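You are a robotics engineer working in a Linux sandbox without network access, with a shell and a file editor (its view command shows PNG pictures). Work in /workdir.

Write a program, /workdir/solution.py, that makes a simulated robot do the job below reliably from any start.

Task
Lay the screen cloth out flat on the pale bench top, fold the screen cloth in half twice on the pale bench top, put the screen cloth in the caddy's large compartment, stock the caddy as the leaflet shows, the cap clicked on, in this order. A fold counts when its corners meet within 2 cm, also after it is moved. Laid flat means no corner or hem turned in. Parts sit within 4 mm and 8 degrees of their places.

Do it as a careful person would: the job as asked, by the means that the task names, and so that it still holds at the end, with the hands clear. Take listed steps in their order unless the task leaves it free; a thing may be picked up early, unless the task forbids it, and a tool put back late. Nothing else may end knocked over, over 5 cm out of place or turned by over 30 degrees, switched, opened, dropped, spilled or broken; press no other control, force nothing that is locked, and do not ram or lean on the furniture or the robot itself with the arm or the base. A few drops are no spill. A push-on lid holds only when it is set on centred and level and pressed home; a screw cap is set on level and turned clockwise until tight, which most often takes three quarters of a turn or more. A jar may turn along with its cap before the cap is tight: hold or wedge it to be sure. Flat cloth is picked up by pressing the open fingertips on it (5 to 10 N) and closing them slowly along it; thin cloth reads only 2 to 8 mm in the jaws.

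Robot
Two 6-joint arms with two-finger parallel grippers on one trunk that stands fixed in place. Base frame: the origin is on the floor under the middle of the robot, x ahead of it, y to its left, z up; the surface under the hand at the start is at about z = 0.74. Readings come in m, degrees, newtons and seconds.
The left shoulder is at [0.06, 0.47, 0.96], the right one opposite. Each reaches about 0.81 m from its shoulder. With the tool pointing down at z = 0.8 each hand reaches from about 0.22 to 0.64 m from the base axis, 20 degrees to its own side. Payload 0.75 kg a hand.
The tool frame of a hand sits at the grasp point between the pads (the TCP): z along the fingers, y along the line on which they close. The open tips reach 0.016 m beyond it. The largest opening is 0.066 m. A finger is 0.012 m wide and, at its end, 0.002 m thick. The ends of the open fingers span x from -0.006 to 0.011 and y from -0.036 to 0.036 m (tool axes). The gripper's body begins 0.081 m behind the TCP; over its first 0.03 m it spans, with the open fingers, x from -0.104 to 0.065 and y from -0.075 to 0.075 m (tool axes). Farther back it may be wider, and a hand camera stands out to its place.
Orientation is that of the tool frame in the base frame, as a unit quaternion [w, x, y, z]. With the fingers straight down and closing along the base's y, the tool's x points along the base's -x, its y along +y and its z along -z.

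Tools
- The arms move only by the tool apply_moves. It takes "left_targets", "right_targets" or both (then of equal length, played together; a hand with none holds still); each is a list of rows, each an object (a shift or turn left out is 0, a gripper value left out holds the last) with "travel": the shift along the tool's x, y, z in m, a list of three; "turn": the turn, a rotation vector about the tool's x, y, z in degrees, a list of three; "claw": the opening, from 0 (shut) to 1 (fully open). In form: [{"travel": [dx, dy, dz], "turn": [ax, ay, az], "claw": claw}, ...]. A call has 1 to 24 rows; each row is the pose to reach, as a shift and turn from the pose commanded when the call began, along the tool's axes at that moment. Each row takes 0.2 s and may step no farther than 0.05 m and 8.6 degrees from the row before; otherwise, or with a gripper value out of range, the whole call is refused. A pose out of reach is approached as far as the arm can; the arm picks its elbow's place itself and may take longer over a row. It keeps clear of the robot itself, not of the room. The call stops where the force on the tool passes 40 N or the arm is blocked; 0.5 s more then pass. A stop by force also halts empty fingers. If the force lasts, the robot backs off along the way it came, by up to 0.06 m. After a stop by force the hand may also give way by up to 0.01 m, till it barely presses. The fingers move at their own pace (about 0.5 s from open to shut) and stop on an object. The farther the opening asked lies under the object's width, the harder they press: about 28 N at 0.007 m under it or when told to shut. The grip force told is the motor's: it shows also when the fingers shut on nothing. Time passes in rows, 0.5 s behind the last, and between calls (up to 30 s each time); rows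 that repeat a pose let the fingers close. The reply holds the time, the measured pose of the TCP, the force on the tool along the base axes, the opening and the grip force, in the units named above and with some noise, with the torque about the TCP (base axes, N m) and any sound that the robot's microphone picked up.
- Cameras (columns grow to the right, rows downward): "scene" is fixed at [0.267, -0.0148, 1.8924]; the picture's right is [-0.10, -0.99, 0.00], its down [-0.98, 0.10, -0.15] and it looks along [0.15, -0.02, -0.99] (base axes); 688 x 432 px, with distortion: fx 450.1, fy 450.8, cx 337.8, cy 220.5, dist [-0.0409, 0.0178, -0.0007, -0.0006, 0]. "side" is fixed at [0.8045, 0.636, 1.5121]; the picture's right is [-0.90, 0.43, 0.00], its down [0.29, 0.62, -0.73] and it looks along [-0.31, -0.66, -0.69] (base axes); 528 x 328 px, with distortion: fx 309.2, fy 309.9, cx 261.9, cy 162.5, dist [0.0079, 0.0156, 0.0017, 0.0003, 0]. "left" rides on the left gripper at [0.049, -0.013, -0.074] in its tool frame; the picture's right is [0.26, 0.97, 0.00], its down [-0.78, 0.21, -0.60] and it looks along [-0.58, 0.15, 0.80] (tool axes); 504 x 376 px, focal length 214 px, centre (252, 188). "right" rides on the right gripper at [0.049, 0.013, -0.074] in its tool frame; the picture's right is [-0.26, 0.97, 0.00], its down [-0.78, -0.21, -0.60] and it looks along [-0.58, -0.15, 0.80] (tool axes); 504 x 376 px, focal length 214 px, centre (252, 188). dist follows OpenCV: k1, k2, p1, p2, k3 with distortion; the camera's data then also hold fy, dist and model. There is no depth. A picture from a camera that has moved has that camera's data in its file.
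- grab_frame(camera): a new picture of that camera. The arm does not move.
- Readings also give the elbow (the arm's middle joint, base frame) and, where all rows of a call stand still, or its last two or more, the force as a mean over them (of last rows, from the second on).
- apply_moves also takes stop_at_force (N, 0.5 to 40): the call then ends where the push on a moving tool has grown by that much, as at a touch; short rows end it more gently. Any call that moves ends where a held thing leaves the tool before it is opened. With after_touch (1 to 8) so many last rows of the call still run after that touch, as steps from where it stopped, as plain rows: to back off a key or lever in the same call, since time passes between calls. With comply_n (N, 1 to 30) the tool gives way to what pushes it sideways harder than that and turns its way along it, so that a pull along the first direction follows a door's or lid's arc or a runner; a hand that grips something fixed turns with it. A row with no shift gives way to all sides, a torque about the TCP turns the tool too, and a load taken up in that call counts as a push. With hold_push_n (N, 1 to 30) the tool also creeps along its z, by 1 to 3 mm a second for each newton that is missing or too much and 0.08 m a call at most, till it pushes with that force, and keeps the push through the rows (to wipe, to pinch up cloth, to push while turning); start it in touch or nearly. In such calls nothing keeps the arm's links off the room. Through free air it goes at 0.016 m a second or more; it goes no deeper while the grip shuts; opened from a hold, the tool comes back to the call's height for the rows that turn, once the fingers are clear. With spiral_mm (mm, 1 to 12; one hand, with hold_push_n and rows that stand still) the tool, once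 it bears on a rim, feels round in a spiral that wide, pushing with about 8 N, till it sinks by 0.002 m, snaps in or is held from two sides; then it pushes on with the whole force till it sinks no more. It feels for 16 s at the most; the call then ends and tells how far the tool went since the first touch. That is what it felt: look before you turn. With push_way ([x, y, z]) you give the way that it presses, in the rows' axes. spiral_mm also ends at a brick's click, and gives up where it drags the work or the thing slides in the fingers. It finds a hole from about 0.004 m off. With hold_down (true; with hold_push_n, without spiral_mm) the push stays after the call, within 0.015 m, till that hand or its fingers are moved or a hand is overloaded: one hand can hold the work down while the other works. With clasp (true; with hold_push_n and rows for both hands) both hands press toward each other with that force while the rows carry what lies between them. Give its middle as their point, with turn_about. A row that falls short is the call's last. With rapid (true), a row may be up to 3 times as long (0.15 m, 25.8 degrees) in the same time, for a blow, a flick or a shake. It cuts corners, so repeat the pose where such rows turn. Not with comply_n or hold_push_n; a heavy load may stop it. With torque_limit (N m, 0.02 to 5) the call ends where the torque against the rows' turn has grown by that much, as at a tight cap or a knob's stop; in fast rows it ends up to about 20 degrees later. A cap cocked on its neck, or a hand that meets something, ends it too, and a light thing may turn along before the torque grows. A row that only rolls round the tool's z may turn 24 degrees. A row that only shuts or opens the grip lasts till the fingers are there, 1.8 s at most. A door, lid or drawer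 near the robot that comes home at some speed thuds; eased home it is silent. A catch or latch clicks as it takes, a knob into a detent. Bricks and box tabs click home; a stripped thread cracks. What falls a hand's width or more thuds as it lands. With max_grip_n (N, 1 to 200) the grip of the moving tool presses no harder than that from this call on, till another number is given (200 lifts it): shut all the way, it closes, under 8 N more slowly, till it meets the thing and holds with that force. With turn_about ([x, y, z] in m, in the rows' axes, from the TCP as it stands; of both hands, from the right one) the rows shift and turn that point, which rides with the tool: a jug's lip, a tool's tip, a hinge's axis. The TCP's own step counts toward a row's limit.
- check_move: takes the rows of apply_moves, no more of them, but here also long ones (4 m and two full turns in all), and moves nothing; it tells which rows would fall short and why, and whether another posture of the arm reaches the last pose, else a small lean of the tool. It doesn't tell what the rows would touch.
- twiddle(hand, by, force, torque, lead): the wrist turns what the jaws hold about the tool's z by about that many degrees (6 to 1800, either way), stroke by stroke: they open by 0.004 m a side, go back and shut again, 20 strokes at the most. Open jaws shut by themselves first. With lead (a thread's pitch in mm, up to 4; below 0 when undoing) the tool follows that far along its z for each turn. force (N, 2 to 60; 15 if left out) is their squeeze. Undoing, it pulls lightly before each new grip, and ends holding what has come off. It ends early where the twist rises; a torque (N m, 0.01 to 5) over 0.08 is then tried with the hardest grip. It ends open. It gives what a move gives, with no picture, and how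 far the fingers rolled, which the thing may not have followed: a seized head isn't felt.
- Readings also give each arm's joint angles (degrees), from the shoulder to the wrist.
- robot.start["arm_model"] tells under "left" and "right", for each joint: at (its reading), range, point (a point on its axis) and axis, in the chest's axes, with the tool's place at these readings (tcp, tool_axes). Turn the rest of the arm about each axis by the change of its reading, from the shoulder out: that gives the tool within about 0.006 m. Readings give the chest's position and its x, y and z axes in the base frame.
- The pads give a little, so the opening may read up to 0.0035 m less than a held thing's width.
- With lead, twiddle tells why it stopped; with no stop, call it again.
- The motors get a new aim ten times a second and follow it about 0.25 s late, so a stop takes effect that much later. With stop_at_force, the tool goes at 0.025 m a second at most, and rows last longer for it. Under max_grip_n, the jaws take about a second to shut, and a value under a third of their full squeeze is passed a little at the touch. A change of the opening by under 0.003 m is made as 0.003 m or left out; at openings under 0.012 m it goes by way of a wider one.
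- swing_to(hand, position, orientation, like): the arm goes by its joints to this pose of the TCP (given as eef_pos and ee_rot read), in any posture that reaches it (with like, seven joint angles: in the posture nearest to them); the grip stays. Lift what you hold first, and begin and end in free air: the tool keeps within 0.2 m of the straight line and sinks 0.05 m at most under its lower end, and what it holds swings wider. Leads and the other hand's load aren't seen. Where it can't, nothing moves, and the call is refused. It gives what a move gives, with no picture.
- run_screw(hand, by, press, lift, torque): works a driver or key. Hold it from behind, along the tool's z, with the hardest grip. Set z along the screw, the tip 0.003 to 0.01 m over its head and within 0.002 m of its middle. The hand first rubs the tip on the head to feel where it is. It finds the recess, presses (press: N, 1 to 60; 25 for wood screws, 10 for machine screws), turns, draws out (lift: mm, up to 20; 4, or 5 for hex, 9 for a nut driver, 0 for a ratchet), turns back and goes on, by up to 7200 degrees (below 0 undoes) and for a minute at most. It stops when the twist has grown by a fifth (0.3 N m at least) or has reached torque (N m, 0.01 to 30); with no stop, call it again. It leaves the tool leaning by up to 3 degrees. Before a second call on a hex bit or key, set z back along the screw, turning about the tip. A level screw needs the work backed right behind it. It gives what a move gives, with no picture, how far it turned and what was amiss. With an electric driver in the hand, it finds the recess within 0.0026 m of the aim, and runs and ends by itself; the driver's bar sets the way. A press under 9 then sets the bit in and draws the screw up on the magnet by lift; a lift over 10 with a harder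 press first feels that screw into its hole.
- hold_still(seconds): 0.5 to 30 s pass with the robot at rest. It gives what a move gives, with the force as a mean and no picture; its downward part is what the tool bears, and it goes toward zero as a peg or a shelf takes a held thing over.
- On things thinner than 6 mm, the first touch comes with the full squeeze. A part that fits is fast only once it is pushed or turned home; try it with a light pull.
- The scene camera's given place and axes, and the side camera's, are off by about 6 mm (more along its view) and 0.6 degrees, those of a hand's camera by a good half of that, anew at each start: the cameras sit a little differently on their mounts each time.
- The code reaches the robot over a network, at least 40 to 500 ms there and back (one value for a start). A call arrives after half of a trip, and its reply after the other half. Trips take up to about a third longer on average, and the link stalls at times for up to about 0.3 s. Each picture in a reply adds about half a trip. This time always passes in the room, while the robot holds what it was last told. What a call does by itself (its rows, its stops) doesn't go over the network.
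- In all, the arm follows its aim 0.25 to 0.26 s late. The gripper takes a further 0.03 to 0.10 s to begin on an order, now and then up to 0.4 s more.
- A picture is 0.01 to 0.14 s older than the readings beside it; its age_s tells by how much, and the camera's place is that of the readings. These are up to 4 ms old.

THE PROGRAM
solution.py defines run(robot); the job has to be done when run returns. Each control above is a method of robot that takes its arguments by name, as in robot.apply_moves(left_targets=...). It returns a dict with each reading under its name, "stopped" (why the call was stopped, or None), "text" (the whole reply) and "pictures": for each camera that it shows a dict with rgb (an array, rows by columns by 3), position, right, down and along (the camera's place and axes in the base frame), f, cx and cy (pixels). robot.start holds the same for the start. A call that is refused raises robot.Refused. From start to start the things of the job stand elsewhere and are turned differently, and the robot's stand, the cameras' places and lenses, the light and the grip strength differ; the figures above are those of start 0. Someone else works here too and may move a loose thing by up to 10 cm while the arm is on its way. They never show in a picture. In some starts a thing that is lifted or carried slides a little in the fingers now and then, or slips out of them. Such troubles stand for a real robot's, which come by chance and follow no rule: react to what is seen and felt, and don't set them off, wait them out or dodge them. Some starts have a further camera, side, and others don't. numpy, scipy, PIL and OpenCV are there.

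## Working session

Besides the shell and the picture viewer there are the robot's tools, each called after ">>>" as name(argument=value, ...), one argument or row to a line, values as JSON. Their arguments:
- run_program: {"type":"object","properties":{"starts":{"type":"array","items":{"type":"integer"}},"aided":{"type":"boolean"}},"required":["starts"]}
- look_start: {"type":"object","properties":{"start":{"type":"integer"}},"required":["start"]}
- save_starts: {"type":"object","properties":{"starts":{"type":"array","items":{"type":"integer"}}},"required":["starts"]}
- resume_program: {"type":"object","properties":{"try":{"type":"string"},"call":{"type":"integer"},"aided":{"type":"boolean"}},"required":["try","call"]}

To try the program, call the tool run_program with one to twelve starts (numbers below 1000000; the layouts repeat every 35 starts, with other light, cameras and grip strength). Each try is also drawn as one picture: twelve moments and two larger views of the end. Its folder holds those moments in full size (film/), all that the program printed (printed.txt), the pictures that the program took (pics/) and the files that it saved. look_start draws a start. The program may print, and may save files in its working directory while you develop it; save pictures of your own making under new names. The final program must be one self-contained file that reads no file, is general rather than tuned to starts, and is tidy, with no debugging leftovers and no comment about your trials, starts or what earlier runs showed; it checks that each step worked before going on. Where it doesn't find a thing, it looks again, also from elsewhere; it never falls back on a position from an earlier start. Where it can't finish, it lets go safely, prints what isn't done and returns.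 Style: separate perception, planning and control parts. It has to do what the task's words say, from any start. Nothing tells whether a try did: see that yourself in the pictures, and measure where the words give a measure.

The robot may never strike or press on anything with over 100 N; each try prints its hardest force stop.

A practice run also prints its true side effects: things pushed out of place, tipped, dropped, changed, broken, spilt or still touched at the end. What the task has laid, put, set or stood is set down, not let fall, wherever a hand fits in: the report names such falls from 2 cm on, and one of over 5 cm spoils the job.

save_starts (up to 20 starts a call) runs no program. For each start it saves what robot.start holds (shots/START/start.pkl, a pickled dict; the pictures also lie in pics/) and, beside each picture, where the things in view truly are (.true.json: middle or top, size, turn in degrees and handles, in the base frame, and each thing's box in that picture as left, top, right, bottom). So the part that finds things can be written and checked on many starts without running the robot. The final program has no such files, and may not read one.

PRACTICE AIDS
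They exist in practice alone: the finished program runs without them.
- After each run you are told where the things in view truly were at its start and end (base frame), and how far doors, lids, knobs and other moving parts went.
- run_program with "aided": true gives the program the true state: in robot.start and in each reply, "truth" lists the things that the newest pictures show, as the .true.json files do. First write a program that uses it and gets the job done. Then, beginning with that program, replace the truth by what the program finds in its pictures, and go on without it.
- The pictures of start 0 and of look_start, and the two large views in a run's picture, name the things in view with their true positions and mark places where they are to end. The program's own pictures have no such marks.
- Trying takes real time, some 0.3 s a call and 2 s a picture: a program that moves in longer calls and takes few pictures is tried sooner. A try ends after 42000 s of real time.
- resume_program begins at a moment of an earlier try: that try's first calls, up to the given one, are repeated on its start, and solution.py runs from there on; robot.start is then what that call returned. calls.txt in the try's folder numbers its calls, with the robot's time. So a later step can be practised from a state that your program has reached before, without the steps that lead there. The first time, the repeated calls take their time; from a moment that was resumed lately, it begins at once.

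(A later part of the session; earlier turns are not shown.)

```bash
cd /workdir; cat src/63_cloth_jobs.py src/64_fold_jobs.py
```

```text
# ======================================================================================
# The job: the cloth
# ======================================================================================

def hang_up(rig, bench, grips):
    """Lift the cloth by two pinches and pull it taut. Give the bar's key, the hands' twists and the ways to lay it down:
    it has to trail on the side of the hands on which it lay, or else the hem between them would be turned in."""
    paths, key = raising_bar(rig.errors, bench, grips)
    start, twists = bar_between(grips)
    beyond = (bench.cloth.middle - start[:2]) @ direction(start[3] + 90)
    pinch(rig, grips)
    follow(rig, paths)
    key = stretch(rig, key, twists)
    clog('hang')  #D
    return key, twists, TOWARDS if key[4] < 0.33 and beyond > 0 else AWAY


def needed(plan):
    if plan is None:
        raise Mishap("the hands have no way to do that with the cloth")
    return plan


def stretch_and_lay(rig, bench, grips):
    """Hang the cloth up by two tips and lay it down; give the places where it was let go."""
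    key, twists, ways = hang_up(rig, bench, grips)
    hang = 0.26 if abs(key[4] - HEM_GAP) < 0.03 else 0.21 if key[4] > 0.33 else 0.29
    follow(rig, needed(plan_bar_lay(rig.errors, bench, key, twists, Trail(paying_out(hang), sheet_shape(key[4], hang), ways)))[0])
    log('DID shallow', 'towards' if ways is TOWARDS else 'away', 'gap %.0f' % (1000 * key[4]))  #D
    return release(rig, SIDES)


def lay_smoothly(rig, bench, grips, last_held, turn_over):
    """Hang the cloth up by two pinches well inside a hem, and lay it down so that the flap beyond them falls outwards;
    or lay it down the other way, on its face."""
    hidden = np.clip(CLOTH_SIDE * (1 - bench.cloth.share), 0, 0.05)
    held_before = (cdist([grip.place for grip in grips.values()], last_held) < 0.09).any(1).all()
    flap, hang = DEEP_INSET - DEEP_OPENING / 2 + (0.6 if held_before else 0.15) * hidden, CLOTH_SIDE - DEEP_INSET - DEEP_OPENING / 2
    key, twists, ways = hang_up(rig, bench, grips)
    if turn_over:
        trail = Trail(paying_out(hang), sheet_shape(key[4], hang), AWAY if ways is TOWARDS else TOWARDS)
    else:
        steps = np.subtract(paying_out(hang, flap + 0.017) + [(0, flap + 0.008)], [0.7 * flap, 0])
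        trail = Trail([*steps, (0, 0.008)], sheet_shape(key[4], hang + 0.01, flap + 0.05), ways)
    follow(rig, needed(plan_bar_lay(rig.errors, bench, key, twists, trail))[0])
    log('DID', 'Flip' if turn_over else 'deep', 'towards' if ways is TOWARDS else 'away', 'gap %.0f flap %.0f' % (1000 * key[4], 1000 * flap))  #D
    return release(rig, SIDES)


def hang_and_lay(rig, grips, paths):
    pinch(rig, grips)
    follow(rig, paths)
    log('DID strip')  #D
    return release(rig, list(grips))


def pull_out_pleats(rig, bench):
    """Pull the cloth taut along its slack lines. A line that does not give ends in a hem that is turned in."""
    in_vain = []
    for _ in range(6):
        before = bench.cloth
        if before.share < 0.55 or not (pull := plan_pull(rig.errors, bench, in_vain)):
            return
        draw_along(rig, *pull[1:])
        log('DID pull', mm(pull[0]))  #D
        look_at_cloth(rig, bench)
        along = unit(pull[0][1] - pull[0][0])
        if bench.cloth.spread(along) < before.spread(along) + 0.0006:
            in_vain.append(pull[0])


def stroke_corners(rig, bench):
    """Stroke each corner that falls short by a little outwards."""
    stroked = [bench.cloth.middle]
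    while bench.cloth.share > 0.93:
        corners = bench.cloth.full_corners()
        lacks = -bench.cloth.depth(corners)
        corners = corners[(lacks > 0.0065) & (lacks < 0.026) & (cdist(corners, stroked).min(1) > 0.1)]
        if not len(corners):
            return
        stroked.append(corners[0])
        if plan := plan_stroke(rig.errors, bench, corners[0]):
            stroke(rig, *plan)
            log('DID k', mm(corners[0]))  #D
            look_at_cloth(rig, bench)


def smooth(rig, bench):
    """Mend what can be mended without lifting the cloth."""
    pull_out_pleats(rig, bench)
    slide_clear(rig, bench)
    stroke_corners(rig, bench)


def slide_clear(rig, bench):
    """Draw a cloth that is all but flat off the bench's edge and off the things beside it."""
    for _ in range(2):
        if bench.cloth.share > 0.9 and not lies_clear(bench) and (slide := plan_slide(rig.errors, bench)):
            draw_along(rig, *slide[1:])
            log('DID slide')  #D
            look_at_cloth(rig, bench)


def lies_clear(bench):
    return room_at(bench, bench.cloth.points).min() > 0.001


def look_at_cloth(rig, bench):
    """See how the cloth lies. If it is not on the bench it may cling to a hand: open each over the bench and look again."""
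    clear_room(rig, bench)
    for side in SIDES:
        if bench.cloth is None:
            rig.fetch(side, over_work_area(rig.arms[side].errors, bench, SAFE_Z + 0.15), rig.arms[side].opening)
            rig.move(side, over_work_area(rig.arms[side].errors, bench, BENCH_Z + 0.07))
            rig.grip({side: FULL_OPENING})
            clear_room(rig, bench)
    if bench.cloth is None:
        raise Trouble("the cloth cannot be found")
    csnap(bench.scene, bench, 'f%d' % next(SNAPS))  #D


@dataclass
class Progress:
    """How the spreading has gone of late."""
    last_held: np.ndarray       # places on the cloth that are not to be taken next
    mishaps: int = 0
    stalls: int = 0             # lays in a row after which the cloth was still doubled
    near_misses: int = 0        # lays in a row after which it was all but flat

    def note_lay(self, held, cloth):
        self.last_held, self.mishaps = held, 0
        self.stalls = self.stalls + 1 if cloth.share < 0.55 else 0
        self.near_misses = self.near_misses % 2 + (cloth.share > 0.92 and not lies_flat(cloth))


def closed_corners(bench):
    """The corners of a folded cloth's outline that are not corners of the cloth itself."""
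    if bench.fold_faces is None:
        return np.zeros((0, 2))
    corners, quartered = bench.cloth.points[bench.cloth.corners()], bench.cloth.share < 0.33
    openness = corners @ direction(heading(bench.fold_faces) + (135 if quartered else 180))
    return corners[np.argsort(openness)[:3 if quartered else 2]]


def spread_once(rig, bench, progress):
    """Lift the cloth and lay it down again, in the best way that it offers; give the places where it was let go.
    If it was all but flat twice, a corner is tucked under: then it is turned over, so that the corner can be stroked out."""
    held, turn_over = progress.last_held, progress.near_misses == 2
    if grips := plan_deep_hold(rig.errors, bench, held, progress.mishaps):
        held = lay_smoothly(rig, bench, grips, held, turn_over)
        look_at_cloth(rig, bench)
        if not turn_over:
            smooth(rig, bench)
        return held
    if grips := plan_two_hands(rig.errors, bench, held, 0.007 * (max(progress.stalls - 2, 0) % 4)):
        held = stretch_and_lay(rig, bench, grips)
    elif plan := plan_one_hand(rig.errors, bench, held, progress.mishaps):
        held = hang_and_lay(rig, *plan)
    elif bench.berth < 0.15:
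        bench.berth += 0.06
    else:
        raise Trouble("no hand can get at the cloth")
    look_at_cloth(rig, bench)
    if bench.cloth.share > 0.88 and bench.cloth.depth(bench.cloth.frame()).min() > -0.011:
        smooth(rig, bench)
    return held


def lay_flat(rig, bench, attempts=45):
    """Work on the cloth till it lies flat where the hands can fold it."""
    progress = Progress(closed_corners(bench))
    if bench.cloth.share > 0.8:
        smooth(rig, bench)
    for _ in range(attempts):
        if lies_flat(bench.cloth) and lies_clear(bench) and plan_first_fold(rig.errors, bench):
            return
        try:
            progress.note_lay(spread_once(rig, bench, progress), bench.cloth)
        except Mishap as mishap:
            log('MISHAP', mishap)  #D
            progress.mishaps += 1
            if progress.mishaps > 2:
                progress.last_held = np.array([arm.pose.tip[:2] for arm in rig.arms.values()])
            put_down_anyhow(rig, bench)
            look_at_cloth(rig, bench)
    if not lies_flat(bench.cloth):
        raise Trouble("the cloth could not be laid out flat")


# ======================================================================================
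# The job: folding the cloth and putting it in the caddy
# ======================================================================================

def fold_once(rig, bench):
    grips, paths, way = needed(plan_first_fold(rig.errors, bench))
    pinch(rig, grips)
    follow(rig, paths)
    slip_out(rig, SIDES)
    bench.fold_faces = direction(way)


def fold_again(rig, bench):
    steps, grip, paths, way = needed(plan_second_fold(rig.errors, bench))
    crease(rig, "right", steps)
    film(rig, "creased", ["side"])  #D
    join_in(rig, "left", grip)
    film(rig, "both", ["left"])  #D
    follow(rig, paths)
    slip_out(rig, SIDES)
    bench.fold_faces = direction(way)
    look_at_cloth(rig, bench)
    mid_hook(bench)  #D
    if lies_folded(bench.cloth, 2, leeway=0.01):
        draw_by_spine(rig, bench, UP_TO_CADDY)


def draw_by_spine(rig, bench, stations):
    closing, path = needed(plan_spine_draw(rig.errors["right"], bench, stations))
    scoop(rig, "right", closing)
    follow(rig, {"right": path})
    slip_out(rig, ["right"])
    rig.move("right", rig.arms["right"].goal.shifted(UP * (SAFE_Z - rig.arms["right"].goal.tip[2])))
    bench.fold_faces = direction(bench.caddy.yaw - 90)


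def put_in_caddy(rig, bench):
    draw_by_spine(rig, bench, INTO_CADDY)


def lies_in_caddy(bench, leeway=0.0):
    return lies_folded(bench.cloth, 2, leeway) and bench.compartment().beside(bench.cloth.points).max() < 0.004


CLOTH_STEPS = [     # what is to be done, how, and what shows that it is done
    ("lay the cloth out flat", lay_flat, lambda bench: lies_flat(bench.cloth)),
    ("fold it in half", fold_once, lambda bench: lies_folded(bench.cloth, 1)),
    ("fold it in half again", fold_again, lambda bench: lies_folded(bench.cloth, 2) and lies_clear(bench)),
    ("put it in the caddy", put_in_caddy, lies_in_caddy)]


def put_cloth_away(rig, bench, done):
    """Go through the steps on the cloth, noting them in a list. A step that fails is tried again
    if the cloth still lies as before; otherwise the work on the cloth begins anew."""
    look_at_cloth(rig, bench)
    failures = in_a_row = 0
    while len(done) < len(CLOTH_STEPS):
        name, step, shows = CLOTH_STEPS[len(done)]
        try:
            step(rig, bench)
            look_at_cloth(rig, bench)
            log('STEP', name, shows(bench), mm(bench.cloth.box()))  #D
            if not shows(bench):
                raise Mishap("the cloth does not lie as it should")
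            done.append(name)
            in_a_row = 0
            stage_hook(rig, bench, len(done))  #D
        except Mishap as mishap:
            log('MISHAP', name, mishap)  #D
            put_down_anyhow(rig, bench)
            look_at_cloth(rig, bench)
            failures, in_a_row = failures + 1, in_a_row + 1
            if failures > 16:
                raise Trouble(mishap)
            if done and (in_a_row > 2 or not CLOTH_STEPS[len(done) - 1][2](bench)):
                done.clear()
```

```bash
cd /workdir; cat src/33_plan_cloth.py src/34_plan_folds.py
```

```text
# ======================================================================================
# Planning: spreading the cloth
# ======================================================================================

DEEP_INSET, DEEP_OPENING = 0.052, 0.045       # of pinches that leave the hem beyond them flat
HEM_GAP = CLOTH_SIDE - 0.024      # between two pinches at the ends of a hem
TOWARDS = {180 + turn: (turn / 25) ** 2 for turn in range(-40, 41, 10)}
AWAY = {turn: (turn / 25) ** 2 for turn in range(-40, 41, 10)}


def tip_spot(cloth, tip, ridge, slack, inset=0.027):
    return Spot(cloth.points[tip] - inset * cloth.outward(tip), ridge, slack)


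def hem_spots(cloth, tips, deeper):
    """Spots by two tips. At a square corner the pinch lies close to the side, clear of the hem between them."""
    ends = cloth.points[list(tips)]
    full = np.array([cloth.full_corner(tip) for tip in tips])
    ends = np.where(length(full - ends)[:, None] < 0.009, (full + ends) / 2, ends)
    along = unit(ends[1] - ends[0])
    inward = np.array([-along[1], along[0]]) * np.sign(np.cross(np.r_[along, 0], np.r_[cloth.middle - ends[0], 0])[2])
    spots = []
    for tip, end, way in zip(tips, ends, (along, -along)):
        spot, square = tip_spot(cloth, tip, heading(along), 75), end + (0.013 + deeper / 3) * way + (0.023 + deeper) * inward
        spots.append(replace(spot, place=square) if cloth.depth(square)[0] > 0.009 else spot)
    return spots


def tip_doubt(cloth, tip):
    """What speaks against a tip of the outline being one of the cloth's corners."""
    near, far = cloth.angles(0.018)[tip], cloth.angles(0.045)[tip]
    return (max(near - 105, 0) / 18) ** 2 + (max(far - 100, 0) / 22) ** 2


def tip_pairs(cloth, last_held):
    """Pairs of tips with what speaks against them: the ends of a hem are best, opposite corners next."""
    pairs = []
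    for tips in itertools.combinations(cloth.tips()[:8], 2):
        ends = cloth.points[list(tips)]
        span = length(ends[1] - ends[0])
        hem = ((span - 0.287) / (0.022 if span > 0.287 else 0.04)) ** 2 + min((cloth.bulge(*tips) / 0.025) ** 2, 2.5)
        diagonal = 3.5 + ((span - 0.4) / 0.07) ** 2 + 10 * (cloth.share > 0.62)
        held = (cdist(ends, last_held) < 0.06).any(1).sum()
        pairs.append((min(hem, diagonal) + sum(tip_doubt(cloth, tip) for tip in tips) + (0, 0.5, 8)[held], tips))
    return sorted(pairs, key=lambda pair: pair[0])


def plan_two_hands(errors, bench, last_held, deeper):
    """The best two pinches for stretching the cloth; or None. Deeper inside a corner they take its upper layer only."""
    cloth, solids = bench.cloth, bench.solids()
    best = (7.0 if cloth.share < 0.35 else 10.0 if cloth.share < 0.62 else 14.0, None)
    for cost, tips in tip_pairs(cloth, last_held):
        for order in (tips, tips[::-1]) if cost < best[0] else ():
            for grips in itertools.islice(pinch_pairs(errors, hem_spots(cloth, order, deeper), solids), 6):
                total = cost + 0.3 * sum(grip.cost for grip in grips.values())
                if total < best[0] and paths_clear(raising_bar(errors, bench, grips)[0], solids):
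                    best = total, grips
    log('pairs', [(round(float(c), 1), mm(cloth.points[t[0]]), mm(cloth.points[t[1]])) for c, t in tip_pairs(cloth, last_held)[:3]], 'best %.1f' % best[0])  #D
    return best[1]


def raising_bar(errors, bench, grips):
    """Paths that lift the cloth by two pinches and bring it before the robot, and the bar's key there."""
    key, twists = bar_between(grips, 0.035)
    top = np.array([bench.corner[0] / 2 + 0.31, bench.work_area().middle[1] / 2 + 0.05, BENCH_Z + 0.34, -90, key[4]])
    halfway = np.r_[0.6 * key[:2] + 0.2 * (bench.cloth.middle + top[:2]), BENCH_Z + 0.2, key[3:]]
    return bar_paths(errors, [key, halfway, top], twists), top


def plan_bar_lay(errors, bench, key, twists, trail, tilts=(0, 0)):
    """Paths that take a cloth that hangs from two hands down to the bench, and their heading; None if there are none."""
    best = np.inf, None
    for cost, end, way in trail.sites(bench, SIDES, key[4])[:30]:
        keys = trail.keys(end, way, wrap(way, 180) - 90, key[4])
        over = np.r_[keys[0, :2], max(keys[0, 2], min(key[2], keys[0, 2] + 0.03)), keys[0, 3:]]
        last = bar_paths(errors, keys[[-1, -1]], twists, tilts) if cost < best[0] else None
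        cost += sum((path[-1].axes[2, 1] / 0.08) ** 2 for path in last.values()) if last else np.inf
        if cost < best[0] and paths_clear(paths := bar_paths(errors, [key, over, *keys], twists, tilts), bench.solids()):
            best = cost, (paths, way)
            log('site', mm(end), way, 'cost %.1f' % cost)  #D
    return best[1]


def whole_hems(cloth, last_held):
    """The ends of the stretches of outline that look like whole hems, with what speaks against each; best first."""
    if cloth.share > 0.7:
        frame = cloth.frame()
        hems = [(frame[[k - 1, k]], 0.0) for k in range(4)]
    else:
        hems = [(cloth.points[list(tips)], 1 + sum(tip_doubt(cloth, tip) for tip in tips))
                for tips in itertools.combinations(cloth.tips()[:8], 2)]
    rated = []
    for ends, doubt in hems:
        doubt += ((length(ends[1] - ends[0]) - 0.29) / 0.015) ** 2 + ((np.minimum(cloth.depth(ends), 0) / 0.02) ** 2).sum()
        doubt += (abs(cloth.depth(np.linspace(*ends, 9)[2:-2])).max() / 0.012) ** 2
        rated.append((doubt + 3.0 * (cdist(ends, last_held) < 0.09).any(1).all(), ends))
    return sorted(rated, key=lambda hem: hem[0])


def deep_spots(cloth, ends, tries):
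    """Spots by the two sides, so far inside a hem that a flap of cloth is left beyond the fingers."""
    along = unit(ends[1] - ends[0])
    inward = unit(cloth.middle - ends[0] - along * (along @ (cloth.middle - ends[0])))
    spots = []
    for end, way in zip(ends, (along, -along)):
        places = end + (DEEP_INSET + 0.003 * tries) * inward + np.arange(-0.02, 0.06, 0.002)[:, None] * way
        inside = np.min([cloth.depth(places + off * inward) for off in (-0.02, 0, 0.02)], axis=0) > 0.015 + 0.004 * tries
        spots += [Spot(place, heading(along), 15, DEEP_OPENING) for place in places[inside][:1]]
    return spots


def plan_deep_hold(errors, bench, last_held, tries):
    """Pinches well inside a hem that lies out whole; or None."""
    best, solids = (5.0, None), bench.solids()
    for doubt, ends in whole_hems(bench.cloth, last_held):
        spots = deep_spots(bench.cloth, ends, tries) if doubt < best[0] else []
        for order in (spots, spots[::-1]) if len(spots) == 2 else ():
            for grips in itertools.islice(pinch_pairs(errors, order, solids), 6):
                cost = doubt + 0.5 * sum(grip.cost for grip in grips.values())
                if cost < best[0] and paths_clear(raising_bar(errors, bench, grips)[0], solids):
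                    best = cost, grips
    log('hems', [(round(float(c), 1), mm(e.mean(0))) for c, e in whole_hems(bench.cloth, last_held)[:4]], 'best %.1f' % best[0])  #D
    return best[1]


def presses_at(errors, bench, rim, inward, shift):
    """The ways for shut fingers to press on the cloth just inside a point of its rim and shift it, best first."""
    places = rim + np.arange(0.02, 0.1, 0.004)[:, None] * inward
    found, solids = [], bench.solids()
    for place in places[bench.cloth.depth(places) > 0.017][:7:3]:
        for turn in (0, -40, 40, -80, 80) if len(found) < 3 else ():
            yaw = heading(place - SHOULDER[errors.side][:2]) + turn
            tilt = max(level_tilt(errors.side, at_height(at, BENCH_Z - 0.005), yaw) for at in (place, place + shift))
            options = (Pinch(place, yaw, tilt + more, 0.0, ((tilt + more) / 30) ** 2 + (length(place - rim) / 0.04) ** 2 + (turn / 200) ** 2)
                       for more in (0, 15, -15))
            found += itertools.islice((press for press in options if press.possible(errors, solids)
                                       and replace(press, place=place + shift).possible(errors, solids)), 1)
    return sorted(found, key=lambda press: press.cost)


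def plan_draw(errors, bench, options):
    """The best of some options (cost, two points of the rim, the ways in from them, their shifts): its points,
    and the hands' presses and shifts; or None."""
    best = np.inf, None
    for (cost, *ends), order in itertools.product(sorted(options, key=lambda option: option[0]), (1, -1)):
        ways = [presses_at(errors[side], bench, *end) if cost < best[0] else [] for side, *end in zip(SIDES[::order], *ends)]
        for pair in itertools.product(*ways):
            total, presses = cost + pair[0].cost + pair[1].cost, dict(zip(SIDES[::order], pair))
            if total < best[0] and both_fit(errors, presses):
                best = total, (ends[0], presses, dict(zip(SIDES[::order], ends[2])))
    return best[1]


def slack_lines(cloth):
    """Lines across the cloth that are too short, each with its lack. A pull along the weave cannot do harm,
    but a diagonal must not be drawn longer than the weave allows, or it rises in a ridge."""
    frame, weave = cloth.frame(), cloth.weave()
    spans = length(weave[:, :, 1] - weave[:, :, 0])
    diagonal = length(np.minimum(spans.max(1), CLOTH_SIDE - 0.002))
    lines = [(ends, CLOTH_SIDE - span) for ends, span in zip(weave.reshape(-1, 2, 2), spans.flat) if span < CLOTH_SIDE - 0.009]
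    return lines + [(ends, min(lack, 0.06)) for ends in (frame[::2], frame[1::2]) if (lack := diagonal - length(ends[1] - ends[0])) > 0.006]


def plan_pull(errors, bench, in_vain):
    """How to pull the cloth taut along a slack line, unless such a line has been pulled in vain; or None."""
    options = []
    for (ends, lack), share in itertools.product(slack_lines(bench.cloth), (0.5, 0.3, 0.7, 0.1, 0.9)):
        inward = unit(ends[::-1] - ends)
        shifts = -inward * (lack * np.array([[share], [1 - share]]) + 0.01)
        cramped = ((np.maximum(0.02 - room_at(bench, ends + shifts), 0) / 0.015) ** 2).sum()
        if all(abs(inward[0] @ unit(other[1] - other[0])) < 0.9 for other in in_vain):
            options.append((cramped + abs(share - 0.5) - lack / 0.008, ends, inward, shifts))
    log('slack', [(mm(e.mean(0)), round(float(heading(e[1] - e[0]))), round(1000 * l)) for e, l in slack_lines(bench.cloth)])  #D
    return plan_draw(errors, bench, options)


def plan_stroke(errors, bench, corner):
    """How one finger pins the cloth inside a turned-up corner while the other sweeps out over it:
    the hand, and its grips at the start and at the end; or None."""
    outward, solids, options = unit(corner - bench.cloth.middle), bench.solids(), []
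    width = min(0.02 - 2 * bench.cloth.depth(corner)[0], FULL_OPENING - 0.004)
    for side in SIDES:
        for end in pinches(errors[side], Spot(corner - (width / 2 - 0.002) * outward, heading(outward) + 90, 15, width + 0.004), solids):
            end = end.dipping(heading(-outward), 3)
            start = replace(end, place=end.place - (end.opening - 0.006) / 2 * outward, opening=0.006)
            options += [(side, start, end)] if start.possible(errors[side], solids) else []
    return min(options, key=lambda option: option[2].cost, default=None)


def plan_slide(errors, bench):
    """How to draw a flat cloth by its leading hem to where it has more room; or None."""
    frame, options = bench.cloth.frame(), []
    room = lambda shift: min(room_at(bench, bench.cloth.points + shift).min(), 0.015)
    for k, turn, way in itertools.product(range(4), (-45, 0, 45), (0.015, 0.03, 0.045)):
        corners = frame[[k - 1, k]]
        ahead = direction(heading(corners.mean(0) - bench.cloth.middle) + turn)
        if room(way * ahead) > room(0) + 0.005:
            options.append(((0.015 - room(way * ahead)) / 0.002 + abs(turn) / 45 + way / 0.03,
                            corners, unit(bench.cloth.middle - corners), np.array([(way + 0.008) * ahead] * 2)))
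    return plan_draw(errors, bench, options)


def sheet_shape(gap, hang, ahead=0.035):
    """The outline of a cloth that trails behind a bar: a triangle behind a long bar, else a rectangle."""
    half = gap / 2 + 0.012
    back = 0.03 if gap > 0.33 else half
    return [(ahead, half), (-hang, back), (-hang, -back), (ahead, -half)]


def on_floor(bench, spot):
    """The spot, raised if it lies in the caddy or on the tray."""
    return replace(spot, floor=BENCH_Z + 2 * LINING * (bench.floor_at(spot.place) > BENCH_Z))


def inner_spots(bench):
    """Spots well inside a cloth whose tips no hand can get at."""
    cloth = bench.cloth
    places = np.vstack([cloth.middle, (cloth.middle + cloth.points[::len(cloth.points) // 6]) / 2])
    return [on_floor(bench, Spot(place, 0, 90, 0.045)) for place in places[(cloth.depth(places) > 0.015) & (bench.floor_at(places) > 0)]]


def plan_one_hand(errors, bench, last_held, tries):
    """A pinch at a tip, and a path that lets the cloth hang from it and lays it out as a strip; or None."""
    cloth, solids, options = bench.cloth, bench.solids(), []
    tips = cloth.tips(widest=170)
    for tip, side in itertools.product(tips[:8], SIDES):
        spot = on_floor(bench, tip_spot(cloth, tip, heading(cloth.outward(tip)), 60, 0.025 + 0.006 * min(tries, 3)))
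        held_before = len(last_held) and length(last_held - spot.place).min() < 0.04
        merit = length(cloth.points[tip] - cloth.middle) / 0.05 - tip_doubt(cloth, tip) - 3 * held_before
        options += [(0.3 * grip.cost - merit, side, grip) for grip in pinches(errors[side], spot, solids)[:3]]
    for spot, side in itertools.product(inner_spots(bench) if not options else (), SIDES):
        options += [(grip.cost, side, grip) for grip in pinches(errors[side], spot, solids)[:1]]
    hang = 0.385
    for _, side, grip in sorted(options, key=lambda option: option[0]):
        trail = Trail(paying_out(hang, 0.012), [(0.02, 0), (-0.25, 0.07), (-hang, 0), (-0.25, -0.07)],
                      {-MIRROR[side] * way: ((way - 70) / 25) ** 2 for way in range(30, 101, 10)})
        for _, end, way in trail.sites(bench, [side])[:12]:
            top = at_height(cloth.middle, BENCH_Z + hang + 0.13)
            yaw = heading(end - SHOULDER[side][:2]) if abs(wrap(grip.yaw - heading(top - SHOULDER[side]))) < 100 else grip.yaw
            keys = trail.keys(end, way, yaw, 0)
            rising = [grip.key(0.035), grip.key(0.09), [*(grip.place + top[:2]) / 2, BENCH_Z + 0.2, grip.yaw, 0], [*top, yaw, 0],
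                      [*(keys[0, :2] + top[:2]) / 2, top[2] - 0.02, yaw, 0]]
            paths = {side: hand_path(errors[side], filled_in([*rising, *keys]))}
            if paths_clear(paths, solids):
                log('strip', side, mm(grip.place), round(grip.yaw), grip.tilt, mm(end), way)  #D
                return {side: grip}, paths
    return None


# ======================================================================================
# Planning: folding the cloth and taking it to the caddy
#
# For each fold both hands lift the cloth by the ends of the line on which it is to
# fold, so that the halves hang side by side, and lay it down trailing.
# ======================================================================================

FOLD_HANG, SPINE_HANG = 0.129, 0.122          # how far the cloth hangs below the fingertips in the first and the second fold
RIDGE_LIFT = 0.02
SCOOP_WIDTHS = np.linspace(0.05, 0, 11)
# Stations of the hand that draws the folded cloth: how far to the left of the compartment's middle, how high, how far rolled
UP_TO_CADDY = [(0.23, 0.045, 45), (0.2, 0.013, 45)]
INTO_CADDY = [(0.11, 0.06, 45), (-0.03, 0.055, 45), (-0.058, 0.02, 32)]


def ways_about(best, ways):
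    return {way: ((way - best) / 18) ** 2 for way in ways}


def drawing_out(hang):
    """Ways back from the end, and heights, along which a doubled cloth is drawn over the bench, taut, before it is lowered."""
    return [(hang + 0.095, hang + 0.012), (hang + 0.03, hang - 0.018), (0.088, hang - 0.034), (0.042, 0.058), (0.0, 0.012)]


def slipped_out(pose):
    return pose.shifted(-0.05 * pose.axes[:, 2])


def tipping_over(path, way, angle):
    """The path with the hand tipping over towards the heading way as it sinks, so that the fold in its fingers lies down."""
    shares = [np.clip((BENCH_Z + 0.1 - pose.tip[2]) / 0.08, 0, 1) for pose in path]
    turn = np.radians(angle) * np.r_[direction(way + 90), 0]
    return [Pose.with_tip(pose.tip, turn_matrix(share * turn) @ pose.axes) for pose, share in zip(path, shares)]


def tipped_far(errors, paths, way, solids):
    """The paths with each hand tipping over as far as it can."""
    for side in SIDES[::-1]:
        for angle in range(45, 0, -5):
            option = {**paths, side: tipping_over(paths[side], way, angle)}
            whole = {hand: [*path, path[-1], slipped_out(path[-1])] for hand, path in option.items()}
            if all(reach_left(errors[side], pose) > 1 for pose in whole[side]) and paths_clear(whole, solids):
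                paths = option
                log('tipped', side, angle)  #D
                break
    return paths


def plan_hang_and_lay(errors, bench, grips, lifted, trail, tilts=(0, 0), wider=0.0):
    """Paths that raise the cloth by two pinches, lifted so high already, and lay it down on a trail; and their heading."""
    key, twists = bar_between(grips, lifted)
    top = np.r_[key[:2], BENCH_Z + trail.steps[0][1] + 0.033, key[3], key[4] + wider]
    rising = bar_paths(errors, [key, top], twists, tilts)
    if paths_clear(rising, bench.solids()) and (lay := plan_bar_lay(errors, bench, top, twists, trail, tilts)):
        laying = tipped_far(errors, *lay, bench.solids())
        return {side: rising[side] + laying[side] for side in SIDES}, lay[1]
    return None


def plan_first_fold(errors, bench):
    """Pinches at the two ends of a middle line of the flat cloth, paths that lay it down doubled, and their heading.
    It is laid aslant, so that both hands can get at the line of the second fold."""
    frame, options = bench.cloth.frame(), []
    middles = (frame + np.roll(frame, 1, 0)) / 2
    for ends in middles[[[0, 2], [2, 0], [1, 3], [3, 1]]]:
        along = unit(ends[1] - ends[0])
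        spots = [Spot(end + 0.014 * way, heading(along), 0, 0.04) for end, way in zip(ends, (along, -along))]
        options += itertools.islice(pinch_pairs(errors, spots, bench.solids()), 4)
    trail = Trail(drawing_out(FOLD_HANG), sheet_shape(HEM_GAP, 0.14, 0.025), ways_about(155, range(135, 181, 9)), (0.33, -0.08))
    for grips in sorted(options, key=lambda grips: sum(grip.cost for grip in grips.values())):
        if lay := plan_hang_and_lay(errors, bench, grips, 0.035, trail):
            return grips, *lay
    return None


def spine_grips(errors, bench, ends):
    """The ways to hold a ridge by its ends, the first with the left hand, which leans away to make room; best first."""
    yaw, solids = heading(ends[1] - ends[0]), bench.solids()
    angles = itertools.product(range(27, 46, 3), (0, 8, 16, 24), range(-12, 21, 4))
    for left, roll, right in sorted(angles, key=lambda three: np.abs(three) @ [1, 2, 0.7]):
        grips = {"left": Pinch(ends[0], yaw, left, PINCH_OPENING, roll=roll), "right": Pinch(ends[1], yaw, right, 0.026)}
        holding = grips["right"].above(0.014)
        if (all(grip.possible(errors[side], solids) for side, grip in grips.items())
                and paths_apart({"left": [grips["left"].above(height) for height in (0, 0.03, 0.07, 0.11)], "right": [holding]}) > 0.012
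                and transit({"left": stowed("left"), "right": holding}, {"left": grips["left"].hovering(errors["left"])}, 0.25)):
            yield grips


def plan_second_fold(errors, bench):
    """The right hand's grips from the middle of the first fold to the middle of the open side, the left hand's grip
    by the first fold, paths that lay the cloth down with its spine towards the caddy, and their heading."""
    closed, opposite = (bench.cloth.side_facing(sign * bench.fold_faces)[0] for sign in (1, -1))
    inward = unit(opposite - closed)
    places = np.linspace(closed + 0.016 * inward, opposite - 0.014 * inward, 6)
    near = bench.corner[0] + 0.18, max(bench.caddy.middle[1] + 0.29, -0.08)
    trail = Trail(drawing_out(SPINE_HANG), sheet_shape(0.125, 0.135), ways_about(-100, range(-131, -90, 8)), near)
    for grips in itertools.islice(spine_grips(errors, bench, (closed + 0.02 * inward, places[-1])), 0, 12, 3):
        if lay := plan_hang_and_lay(errors, bench, grips, RIDGE_LIFT, trail, [grip.tilt for grip in grips.values()], 0.004):
            log('F2 plan', mm(closed), round(heading(inward)), [g.tilt for g in grips.values()], [mm(p[-1].tip[:2]) for p in lay[0].values()], lay[1])  #D
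            return [replace(grips["right"], place=place) for place in places], grips["left"], *lay
    return None


def slanted(place, height, way, roll):
    """The key for a hand that draws the cloth towards the heading way, rolled so that its fingers point back along it."""
    return [*place, BENCH_Z + height, way + 90, 0, -roll]


def plan_spine_draw(errors, bench, stations):
    """The poses in which the closing fingers take the middle of the spine, the lower one sliding under it, and a path
    that draws the cloth through the stations. It never hangs free, and the drag evens out its layers."""
    middle, inward = bench.cloth.side_facing(bench.fold_faces)
    spine, way, box = middle - bench.cloth.depth(middle)[0] * inward, heading(-inward), bench.compartment()
    for roll in (45, 40, 35, 30, 25):
        closing = [slanted(spine + (0.024 - out) * inward, max(0.003 + up, 0.007), way, roll)
                   for out, up in np.outer(SCOOP_WIDTHS / 2, direction(roll))]
        keys = [slanted(box.place((0, across)), height, box.yaw - 90, min(roll, most)) for across, height, most in stations]
        paths = [hand_path(errors, rows) for rows in (closing, filled_in([closing[-1], slanted(spine, 0.05, way, roll), *keys]))]
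        if all(paths_clear({errors.side: path}, bench.solids(), 0.002) for path in paths):
            log('carry plan', mm(spine), round(way), roll)  #D
            return paths
    return None
```

```bash
cd /workdir; cat src/22_cloth_view.py src/31_plan_hands.py
```

```text
# ======================================================================================
# Perception: the cloth's outline
# ======================================================================================

CLOTH_SIDE = 0.294
CLOTH_Z = BENCH_Z + 0.002


def yellowness(view):
    """How much less blue than the bench top each warm pixel is: 0 on the wood, up to 0.6 on the cloth."""
    if "yellow" not in view.cache:
        tint = tints(view)
        warm = (tint[..., 0] > -0.16) & (tint[..., 0] < 0.24) & (tint[..., 2] > -1.3)
        view.cache["yellow"] = (1 - np.exp(-tint[..., 1])) * warm
    return view.cache["yellow"]


def cloth_mask(view, grid, z=CLOTH_Z):
    """The cloth on a map. Its sheen makes some folds pale, so the border is set by the yellow next to it."""
    yellow = remap(yellowness(view), grid.pixels(view, z))
    pixel = (view.pose.place[2] - z) / view.focal[0] / grid.cell
    rough = yellow > 0.13
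    mask = shrink(rough, 2.2 * pixel) | (rough & (yellow > 0.5 * cv2.dilate(yellow, disc(2.5 * pixel))))
    return grow(shrink(mask, 0.002 / grid.cell), 0.002 / grid.cell), yellow


def polygon_area(points):
    x, y = points.T
    return 0.5 * float(x @ np.roll(y, -1) - y @ np.roll(x, -1))


def resampled(ring, step):
    """Evenly spaced points along a closed line."""
    ring = np.vstack([ring, ring[:1]])
    way = np.r_[0, np.cumsum(length(np.diff(ring, axis=0)))]
    marks = np.linspace(0, way[-1], max(int(way[-1] / step), 8), endpoint=False)
    return np.stack([np.interp(marks, way, ring[:, k]) for k in range(2)], -1)


def crossing(*lines):
    """Where the straight lines through two sets of points meet."""
    normals = np.array([np.linalg.svd(points - points.mean(0))[2][1] for points in lines])
    return np.linalg.lstsq(normals, [normal @ points.mean(0) for normal, points in zip(normals, lines)], rcond=None)[0]


class Outline:
    """The cloth's outline on the bench, anticlockwise."""
    STEP = 0.002

    def __init__(self, points):
        self.points = resampled(points if polygon_area(points) > 0 else points[::-1], self.STEP)
        self.area = polygon_area(self.points)
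        self.share = self.area / CLOTH_SIDE ** 2
        moments = cv2.moments(self.points.astype(np.float32) * 1000)
        self.middle = np.array([moments["m10"], moments["m01"]]) / moments["m00"] / 1000

    def along(self, index, way):
        """The point so far along the outline from the point with that index."""
        return self.points[(index + int(round(way / self.STEP))) % len(self.points)]

    def nearest(self, point):
        return int(length(self.points - point[:2]).argmin())

    def depth(self, points):
        """How far inside the outline each point lies; negative outside."""
        ring = (self.points * 1000).astype(np.float32)
        return np.array([cv2.pointPolygonTest(ring, (float(x), float(y)), True)
                         for x, y in np.atleast_2d(points)[:, :2] * 1000]) / 1000

    def angles(self, span):
        """The inner angle at each point, between the points span before and behind it."""
        index = np.arange(len(self.points))
        back, ahead = self.along(index, -span) - self.points, self.along(index, span) - self.points
        return np.degrees(np.arctan2(ahead[:, 0] * back[:, 1] - ahead[:, 1] * back[:, 0], (back * ahead).sum(1))) % 360

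    def tips(self, span=0.03, widest=135):
        """The indices of the outline's sharp points, sharpest first."""
        angles, reach = self.angles(span), int(span / self.STEP)
        around_each = np.min([np.roll(angles, shift) for shift in range(-reach, reach + 1)], axis=0)
        return sorted(np.flatnonzero((angles <= around_each) & (angles < widest)), key=lambda i: angles[i])

    def outward(self, index, span=0.03):
        """The direction in which the outline points at a tip, or faces on an edge."""
        chord = unit(self.points[index] - self.along(index, -span)) + unit(self.along(index, span) - self.points[index])
        return unit([chord[1], -chord[0]])

    def bulge(self, first, second):
        """How far the outline strays from the straight line between two of its points, on the straighter side."""
        low, high = sorted((first, second))
        along = unit(self.points[high] - self.points[low])
        off = abs((self.points - self.points[low]) @ [-along[1], along[0]])
        return float(min(off[low:high + 1].max(), np.r_[off[high:], off[:low + 1]].max()))

    def corners(self):
        """The indices of the four points that lie farthest into the corners of the smallest box round the outline."""
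        angle = cv2.minAreaRect(self.points.astype(np.float32) * 1000)[2]
        return [int((self.points @ direction(angle + 45 + 90 * k)).argmax()) for k in range(4)]

    def box(self):
        """The width and the length of the smallest box round the outline."""
        return np.sort(cv2.minAreaRect(self.points.astype(np.float32) * 1000)[1]) / 1000

    def spread(self, way):
        """How widely the outline is spread in a direction."""
        return float(np.std(self.points @ way))

    def stretch(self, index, first, last):
        """The points from so far to so far along the outline from the point with that index."""
        return self.points[(index + np.arange(int(first / self.STEP), int(last / self.STEP) + 1)) % len(self.points)]

    def full_corner(self, index, near=0.035, far=0.09):
        """Where the straight stretches of outline before and behind a corner would meet."""
        return crossing(self.stretch(index, -far, -near), self.stretch(index, near, far))

    def frame(self):
        """The corners of the four straight lines through the middles of the sides."""
        corners, count = self.corners(), len(self.points)
        spans = [(after - index) % count * self.STEP for index, after in zip(corners, np.roll(corners, -1))]
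        sides = [self.stretch(index, 0.17 * span, 0.83 * span) for index, span in zip(corners, spans)]
        return np.array([crossing(sides[k - 1], sides[k]) for k in range(4)])

    def weave(self):
        """The ends of five lines from side to side, in each of the two directions of the weave."""
        frame, lines = self.frame(), []
        for a, b, c, d in (frame, np.roll(frame, 1, 0)):
            for ends in np.linspace([a, d], [b, c], 11)[1::2]:
                lines.append(ends + self.depth(ends)[:, None] * unit(ends - ends[::-1]))
        return np.reshape(lines, (2, 5, 2, 2))

    def side_facing(self, way):
        """The middle of the side that faces a direction, and the way in from there."""
        frame = self.frame()
        sides = [((frame[k] + frame[k - 1]) / 2, direction(heading(frame[k] - frame[k - 1]) + 90)) for k in range(4)]
        return min(sides, key=lambda side: side[1] @ way)

    def full_corners(self):
        return np.array([self.full_corner(index) for index in self.corners()])

    def sides(self):
        """The lengths of the sides between those corners, and how far the outline strays from each."""
        corners = self.corners()
        pairs = list(zip(corners, corners[1:] + corners[:1]))
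        return np.array([(length(self.points[a] - self.points[b]), self.bulge(a, b)) for a, b in pairs]).T


def lies_flat(cloth):
    """Whether the outline is that of the whole square, with all its corners and hems out."""
    corners = cloth.full_corners()
    return (cloth.share > 0.93 and length(corners - np.roll(corners, 1, 0)).min() > CLOTH_SIDE - 0.017
            and cloth.depth(corners).min() > -0.0085 and cloth.sides()[1].max() < 0.012)


def lies_folded(cloth, folds, leeway=0.0):
    """Whether the outline is that of the square folded in half so often; a layer that is out of line widens or skews it."""
    size, corners = np.array([CLOTH_SIDE / 2, CLOTH_SIDE / folds]), cloth.full_corners()
    sides = np.sort(length(corners - np.roll(corners, 1, 0))) - np.repeat(size, 2)
    diagonal = length(corners[:2] - corners[2:]).max() - length(size)
    most = (0.007, 0.0105)[folds - 1] + leeway
    return (-0.014 - leeway < sides.min() and sides.max() < most and -0.004 - leeway < diagonal < most - 0.001
            and cloth.depth(corners).min() > -0.0115 - leeway and abs(cloth.share * 2 ** folds - 1) < 0.07 + 8 * leeway)


def see_cloth(view, floor_at, z=CLOTH_Z):
    """The outline of the largest yellow patch on the bench, or None."""
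    grid = Grid(np.array([0.1, -0.75]), np.array([0.9, 0.65]), 0.001)
    mask, yellow = cloth_mask(view, grid, z)
    patches = [patch for patch in blobs(mask, smallest=6000)
               if np.percentile(yellow[patch], 90) > 0.25 and (floor_at(grid.xy[patch]) > 0).mean() > 0.6]
    if not patches:
        return None
    ring = max(cv2.findContours(patches[0].astype(np.uint8), cv2.RETR_EXTERNAL, cv2.CHAIN_APPROX_NONE)[0], key=len)
    return Outline(grid.place(ring[:, 0, ::-1].astype(float)))


# ======================================================================================
# Planning: pinches, and ways for one or two hands that hold the cloth
# ======================================================================================

PINCH_OPENING = 0.035
ROW_STEP = 0.03
WRIST_REACH = 0.592


def lean_to_reach(side, tips, hand=HAND + TIP[2], reach=WRIST_REACH):
    """How far the fingers must lean away from the shoulder to bring their tips to these points; 180 out of reach."""
    way = np.asarray(tips) - SHOULDER[side]
    share = (length(way) ** 2 + hand ** 2 - reach ** 2) / (2 * hand * length(way))
    lean = np.degrees(np.arctan2(way[..., 2], length(way[..., :2])) + np.arcsin(np.clip(share, -1, 1)))
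    return np.where(share < 0.99, lean, 180.0)


def reaching(errors, tip, yaw, tilt=0.0, roll=0.0):
    """A pose with the fingers tilted towards the heading yaw and rolled to the right of it,
    and leaning outwards no more than they must; or None."""
    radial = rot_z(heading(tip - SHOULDER[errors.side]))
    axes = radial.T @ hand_axes(yaw, tilt) @ rot_x(roll)
    out, across, up = axes[:, 2] * (HAND + TIP[2])
    least = lean_to_reach(errors.side, tip, np.hypot(out, up), np.sqrt(WRIST_REACH ** 2 - across ** 2))
    for lean in np.arange(max(least - np.degrees(np.arctan2(out, -up)), 0), 95, 2.0):
        pose = Pose.with_tip(tip, radial @ rot_y(-lean) @ axes)
        if reach_left(errors, pose) > 1.5:
            return pose
    return None


def level_tilt(side, tip, yaw):
    """The least tilt with which level fingertips reach a point; 0 if there is none."""
    tilts = np.array(sorted(range(-32, 42, 2), key=abs))
    wrists = [Pose.with_tip(tip, hand_axes(yaw, tilt)).point([0, 0, -HAND]) for tilt in tilts]
    return float(tilts[np.argmax(length(np.array(wrists) - SHOULDER[side]) < WRIST_REACH)])


def filled_in(keys, turning=6.0):
    """Rows from key to key; a key is x, y, z, a heading, and anything else that changes evenly."""
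    keys = np.array(keys, float)
    counts = np.maximum(length(np.diff(keys[:, :3], axis=0)) / ROW_STEP, abs(np.diff(keys[:, 3])) / turning).astype(int) + 1
    return np.vstack([np.linspace(a, b, count + 1)[1:] for a, b, count in zip(keys, keys[1:], counts)])


def hand_path(errors, rows):
    """Poses for rows of x, y, z, yaw, tilt and perhaps roll; None if one is out of reach."""
    path = []
    for row in rows:
        path.append(reaching(errors, np.array(row[:3]), *row[3:]))
        if path[-1] is None:
            return None
    return path


def bar_tip(side, key):
    """Where a hand's tips are for a key of the bar: the middle, heading and length of the line from left to right."""
    return np.r_[key[:2] + MIRROR[side] * key[4] / 2 * direction(key[3]), key[2]]


def bar_paths(errors, keys, twists, tilts=(0, 0)):
    """Poses of both hands for keys of the bar. Near the bench they tilt further, if that keeps the fingertips level."""
    paths = {}
    low = np.array(keys)[:, 2] < BENCH_Z + 0.05
    level = [max([tilt] + [level_tilt(side, bar_tip(side, key), key[3] + twists[side]) for key in np.array(keys)[low]], key=abs)
             for side, tilt in zip(SIDES, tilts)]
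    rows = filled_in(np.c_[keys, np.where(low[:, None], level, tilts)])
    for i, side in enumerate(SIDES):
        paths[side] = hand_path(errors[side], [[*bar_tip(side, row), row[3] + twists[side], row[5 + i]] for row in rows])
        if paths[side] is None:
            return None
    return paths


def paths_clear(paths, solids, margin=0.003):
    """Whether there are paths, and hands with shut fingers keep clear of each other and of the solids on them."""
    if paths is None or None in paths.values():
        return False
    some = {side: path[::-2] for side, path in paths.items()}
    return (all(clearance(hand_balls(pose, 0.004), solids) > margin for path in some.values() for pose in path)
            and (len(some) == 1 or paths_apart(some) > 0.008))


@dataclass
class Spot:
    """A place on the cloth to pinch. The fingers raise a ridge with this heading, give or take the slack."""
    place: np.ndarray
    ridge: float
    slack: float = 30.0
    opening: float = PINCH_OPENING
    floor: float = BENCH_Z


@dataclass
class Pinch:
    """A way to pinch a spot with both fingertips on the bench."""
    place: np.ndarray
    yaw: float
    tilt: float
    opening: float
    cost: float = 0.0
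    floor: float = BENCH_Z
    roll: float = 0.0

    def above(self, height):
        """The pose with the fingertips' lowest edge so high over the floor."""
        lowest = 0.005 * abs(np.sin(np.radians(self.tilt)))
        return Pose.with_tip(at_height(self.place, self.floor + height + lowest), hand_axes(self.yaw, self.tilt) @ rot_x(self.roll))

    def dipping(self, way, angle):
        """The same with the hand rolled, so that the finger on the side of the heading way is the lower."""
        return replace(self, roll=angle * np.sign(wrap(way - self.yaw)))

    def key(self, height):
        return [*self.place, self.floor + height, self.yaw, self.tilt]

    def hovering(self, errors):
        return reaching(errors, at_height(self.place, SAFE_Z), self.yaw, self.tilt)

    def possible(self, errors, solids):
        return (all(reach_left(errors, self.above(height)) > 1 for height in (-0.004, 0.035))
                and self.hovering(errors) is not None
                and all(clearance(hand_balls(self.above(height), self.opening + 0.004), solids) > 0.003
                        for height in (0, 0.03, 0.07)))


def pinches(errors, spot, solids):
    """The ways for one hand to pinch a spot, best first."""
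    found, radial = [], heading(spot.place - SHOULDER[errors.side][:2])
    if lean_to_reach(errors.side, at_height(spot.place, BENCH_Z)) > 42:
        return found
    for flip, off in itertools.product((0, 180), np.arange(-90, 90, 15.0)):
        yaw = radial + wrap(spot.ridge + flip + off - radial)
        least = level_tilt(errors.side, at_height(spot.place, BENCH_Z), yaw)
        for tilt in (least + np.copysign(more, least) for more in (0, 12, 24)) if abs(off) <= spot.slack else ():
            cost = (off / 40) ** 2 + (tilt / 35) ** 2 + ((yaw - radial) / 200) ** 2
            option = Pinch(spot.place, yaw, tilt, spot.opening, cost, spot.floor)
            if abs(tilt) < 42 and option.possible(errors, solids):
                found.append(option)
                break
    return sorted(found, key=lambda option: option.cost)


def both_fit(errors, grips):
    """Whether the hands can come to their pinches together."""
    over = {side: grip.hovering(errors[side]) for side, grip in grips.items()}
    return (min(arms_apart(over), arms_apart({side: grip.above(0) for side, grip in grips.items()})) > 0.016
            and transit({side: stowed(side) for side in SIDES}, over, 0.25) is not None)


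def pinch_pairs(errors, spots, solids):
    """The ways to pinch two spots, the first with the left hand, best first."""
    left = pinches(errors["left"], spots[0], solids)
    right = pinches(errors["right"], spots[1], solids) if left else []
    for pair in sorted(itertools.product(left, right), key=lambda pair: pair[0].cost + pair[1].cost):
        if both_fit(errors, dict(zip(SIDES, pair))):
            yield dict(zip(SIDES, pair))


def bar_between(grips, height=0.0):
    """The key of the bar between two pinches, and each hand's yaw against it."""
    left, right = (grips[side].place for side in SIDES)
    way = -90 + wrap(heading(right - left) + 90)
    return np.r_[(left + right) / 2, BENCH_Z + height, way, length(right - left)], {side: grips[side].yaw - way for side in SIDES}


def room_at(bench, places):
    """How far places on the bench are from its edges and from the things on it."""
    solids = [bench.tray, bench.caddy, *bench.standing()]
    return np.min([solid.beside(places) - 0.06 * (solid.top > CARRY_Z) for solid in solids]
                  + [places[..., 0] - bench.corner[0] + 0.005, bench.corner[0] + 0.46 - places[..., 0]], axis=0)


def over_work_area(errors, bench, z):
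    place = bench.work_area().middle / 2 + [0.18, 0.01 - 0.05 * MIRROR[errors.side]]
    return reaching(errors, at_height(place, z), heading(place - SHOULDER[errors.side][:2]))


def paying_out(hang, end=0.008):
    """Ways back from the end, and heights, along which a hanging cloth first grazes the bench and is then paid out."""
    return [(hang + 0.04, hang + 0.012), (hang - 0.025, hang - 0.02), (0.42 * hang, max(0.55 * hang, end + 0.03)), (0.0, end)]


@dataclass
class Trail:
    """How a hanging cloth is to be laid down behind the fingertips."""
    steps: list             # the fingertips' ways back from the end, and their heights
    shape: list             # the cloth's outline about the end: ahead, to the left
    ways: dict              # the headings in which the fingertips may travel, each with a cost
    near: tuple = None      # where the end should be, if that matters

    def keys(self, end, way, *rest):
        return np.array([[*(end - back * direction(way)), BENCH_Z + height, *rest] for back, height in self.steps])

    def sites(self, bench, sides, gap=0.0):
        """Costs, ends and headings, best first."""
        grid = Grid(bench.place(0.02, 0.84), bench.place(0.42, 0.26), 0.0125)
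        ends, sites = grid.xy.reshape(-1, 2), []
        outline = resampled(np.array(self.shape), 0.03)
        astray = 0 if self.near is None else (length(ends - self.near) / 0.08) ** 2
        for way, cost in self.ways.items():
            room = room_at(bench, ends[:, None] + outline @ rot_z(way)[:2, :2].T).min(1)
            cost = cost + astray + (np.maximum(0.022 - room, 0) / 0.012) ** 2
            for side, (back, height) in itertools.product(sides, (self.steps[0], (0, 0.008))):
                tips = ends - back * direction(way) + [0, -MIRROR[side] * gap / 2] @ rot_z(wrap(way, 180))[:2, :2].T
                lean = np.maximum(lean_to_reach(side, at_height(tips, BENCH_Z + height)), 0)
                cost = cost + (lean / (25 if back == 0 else 60)) ** 2 + 50 * (lean > (42 if back == 0 else 90))
                cost = cost + (np.maximum(tips[:, 0] - bench.corner[0] - 0.44, 0) / 0.01) ** 2 + (np.maximum(0.23 - tips[:, 0], 0) / 0.02) ** 2
            sites += [(cost[i], ends[i], way) for i in np.argsort(cost)[:40:5]]
        return sorted(sites, key=lambda site: site[0])
```

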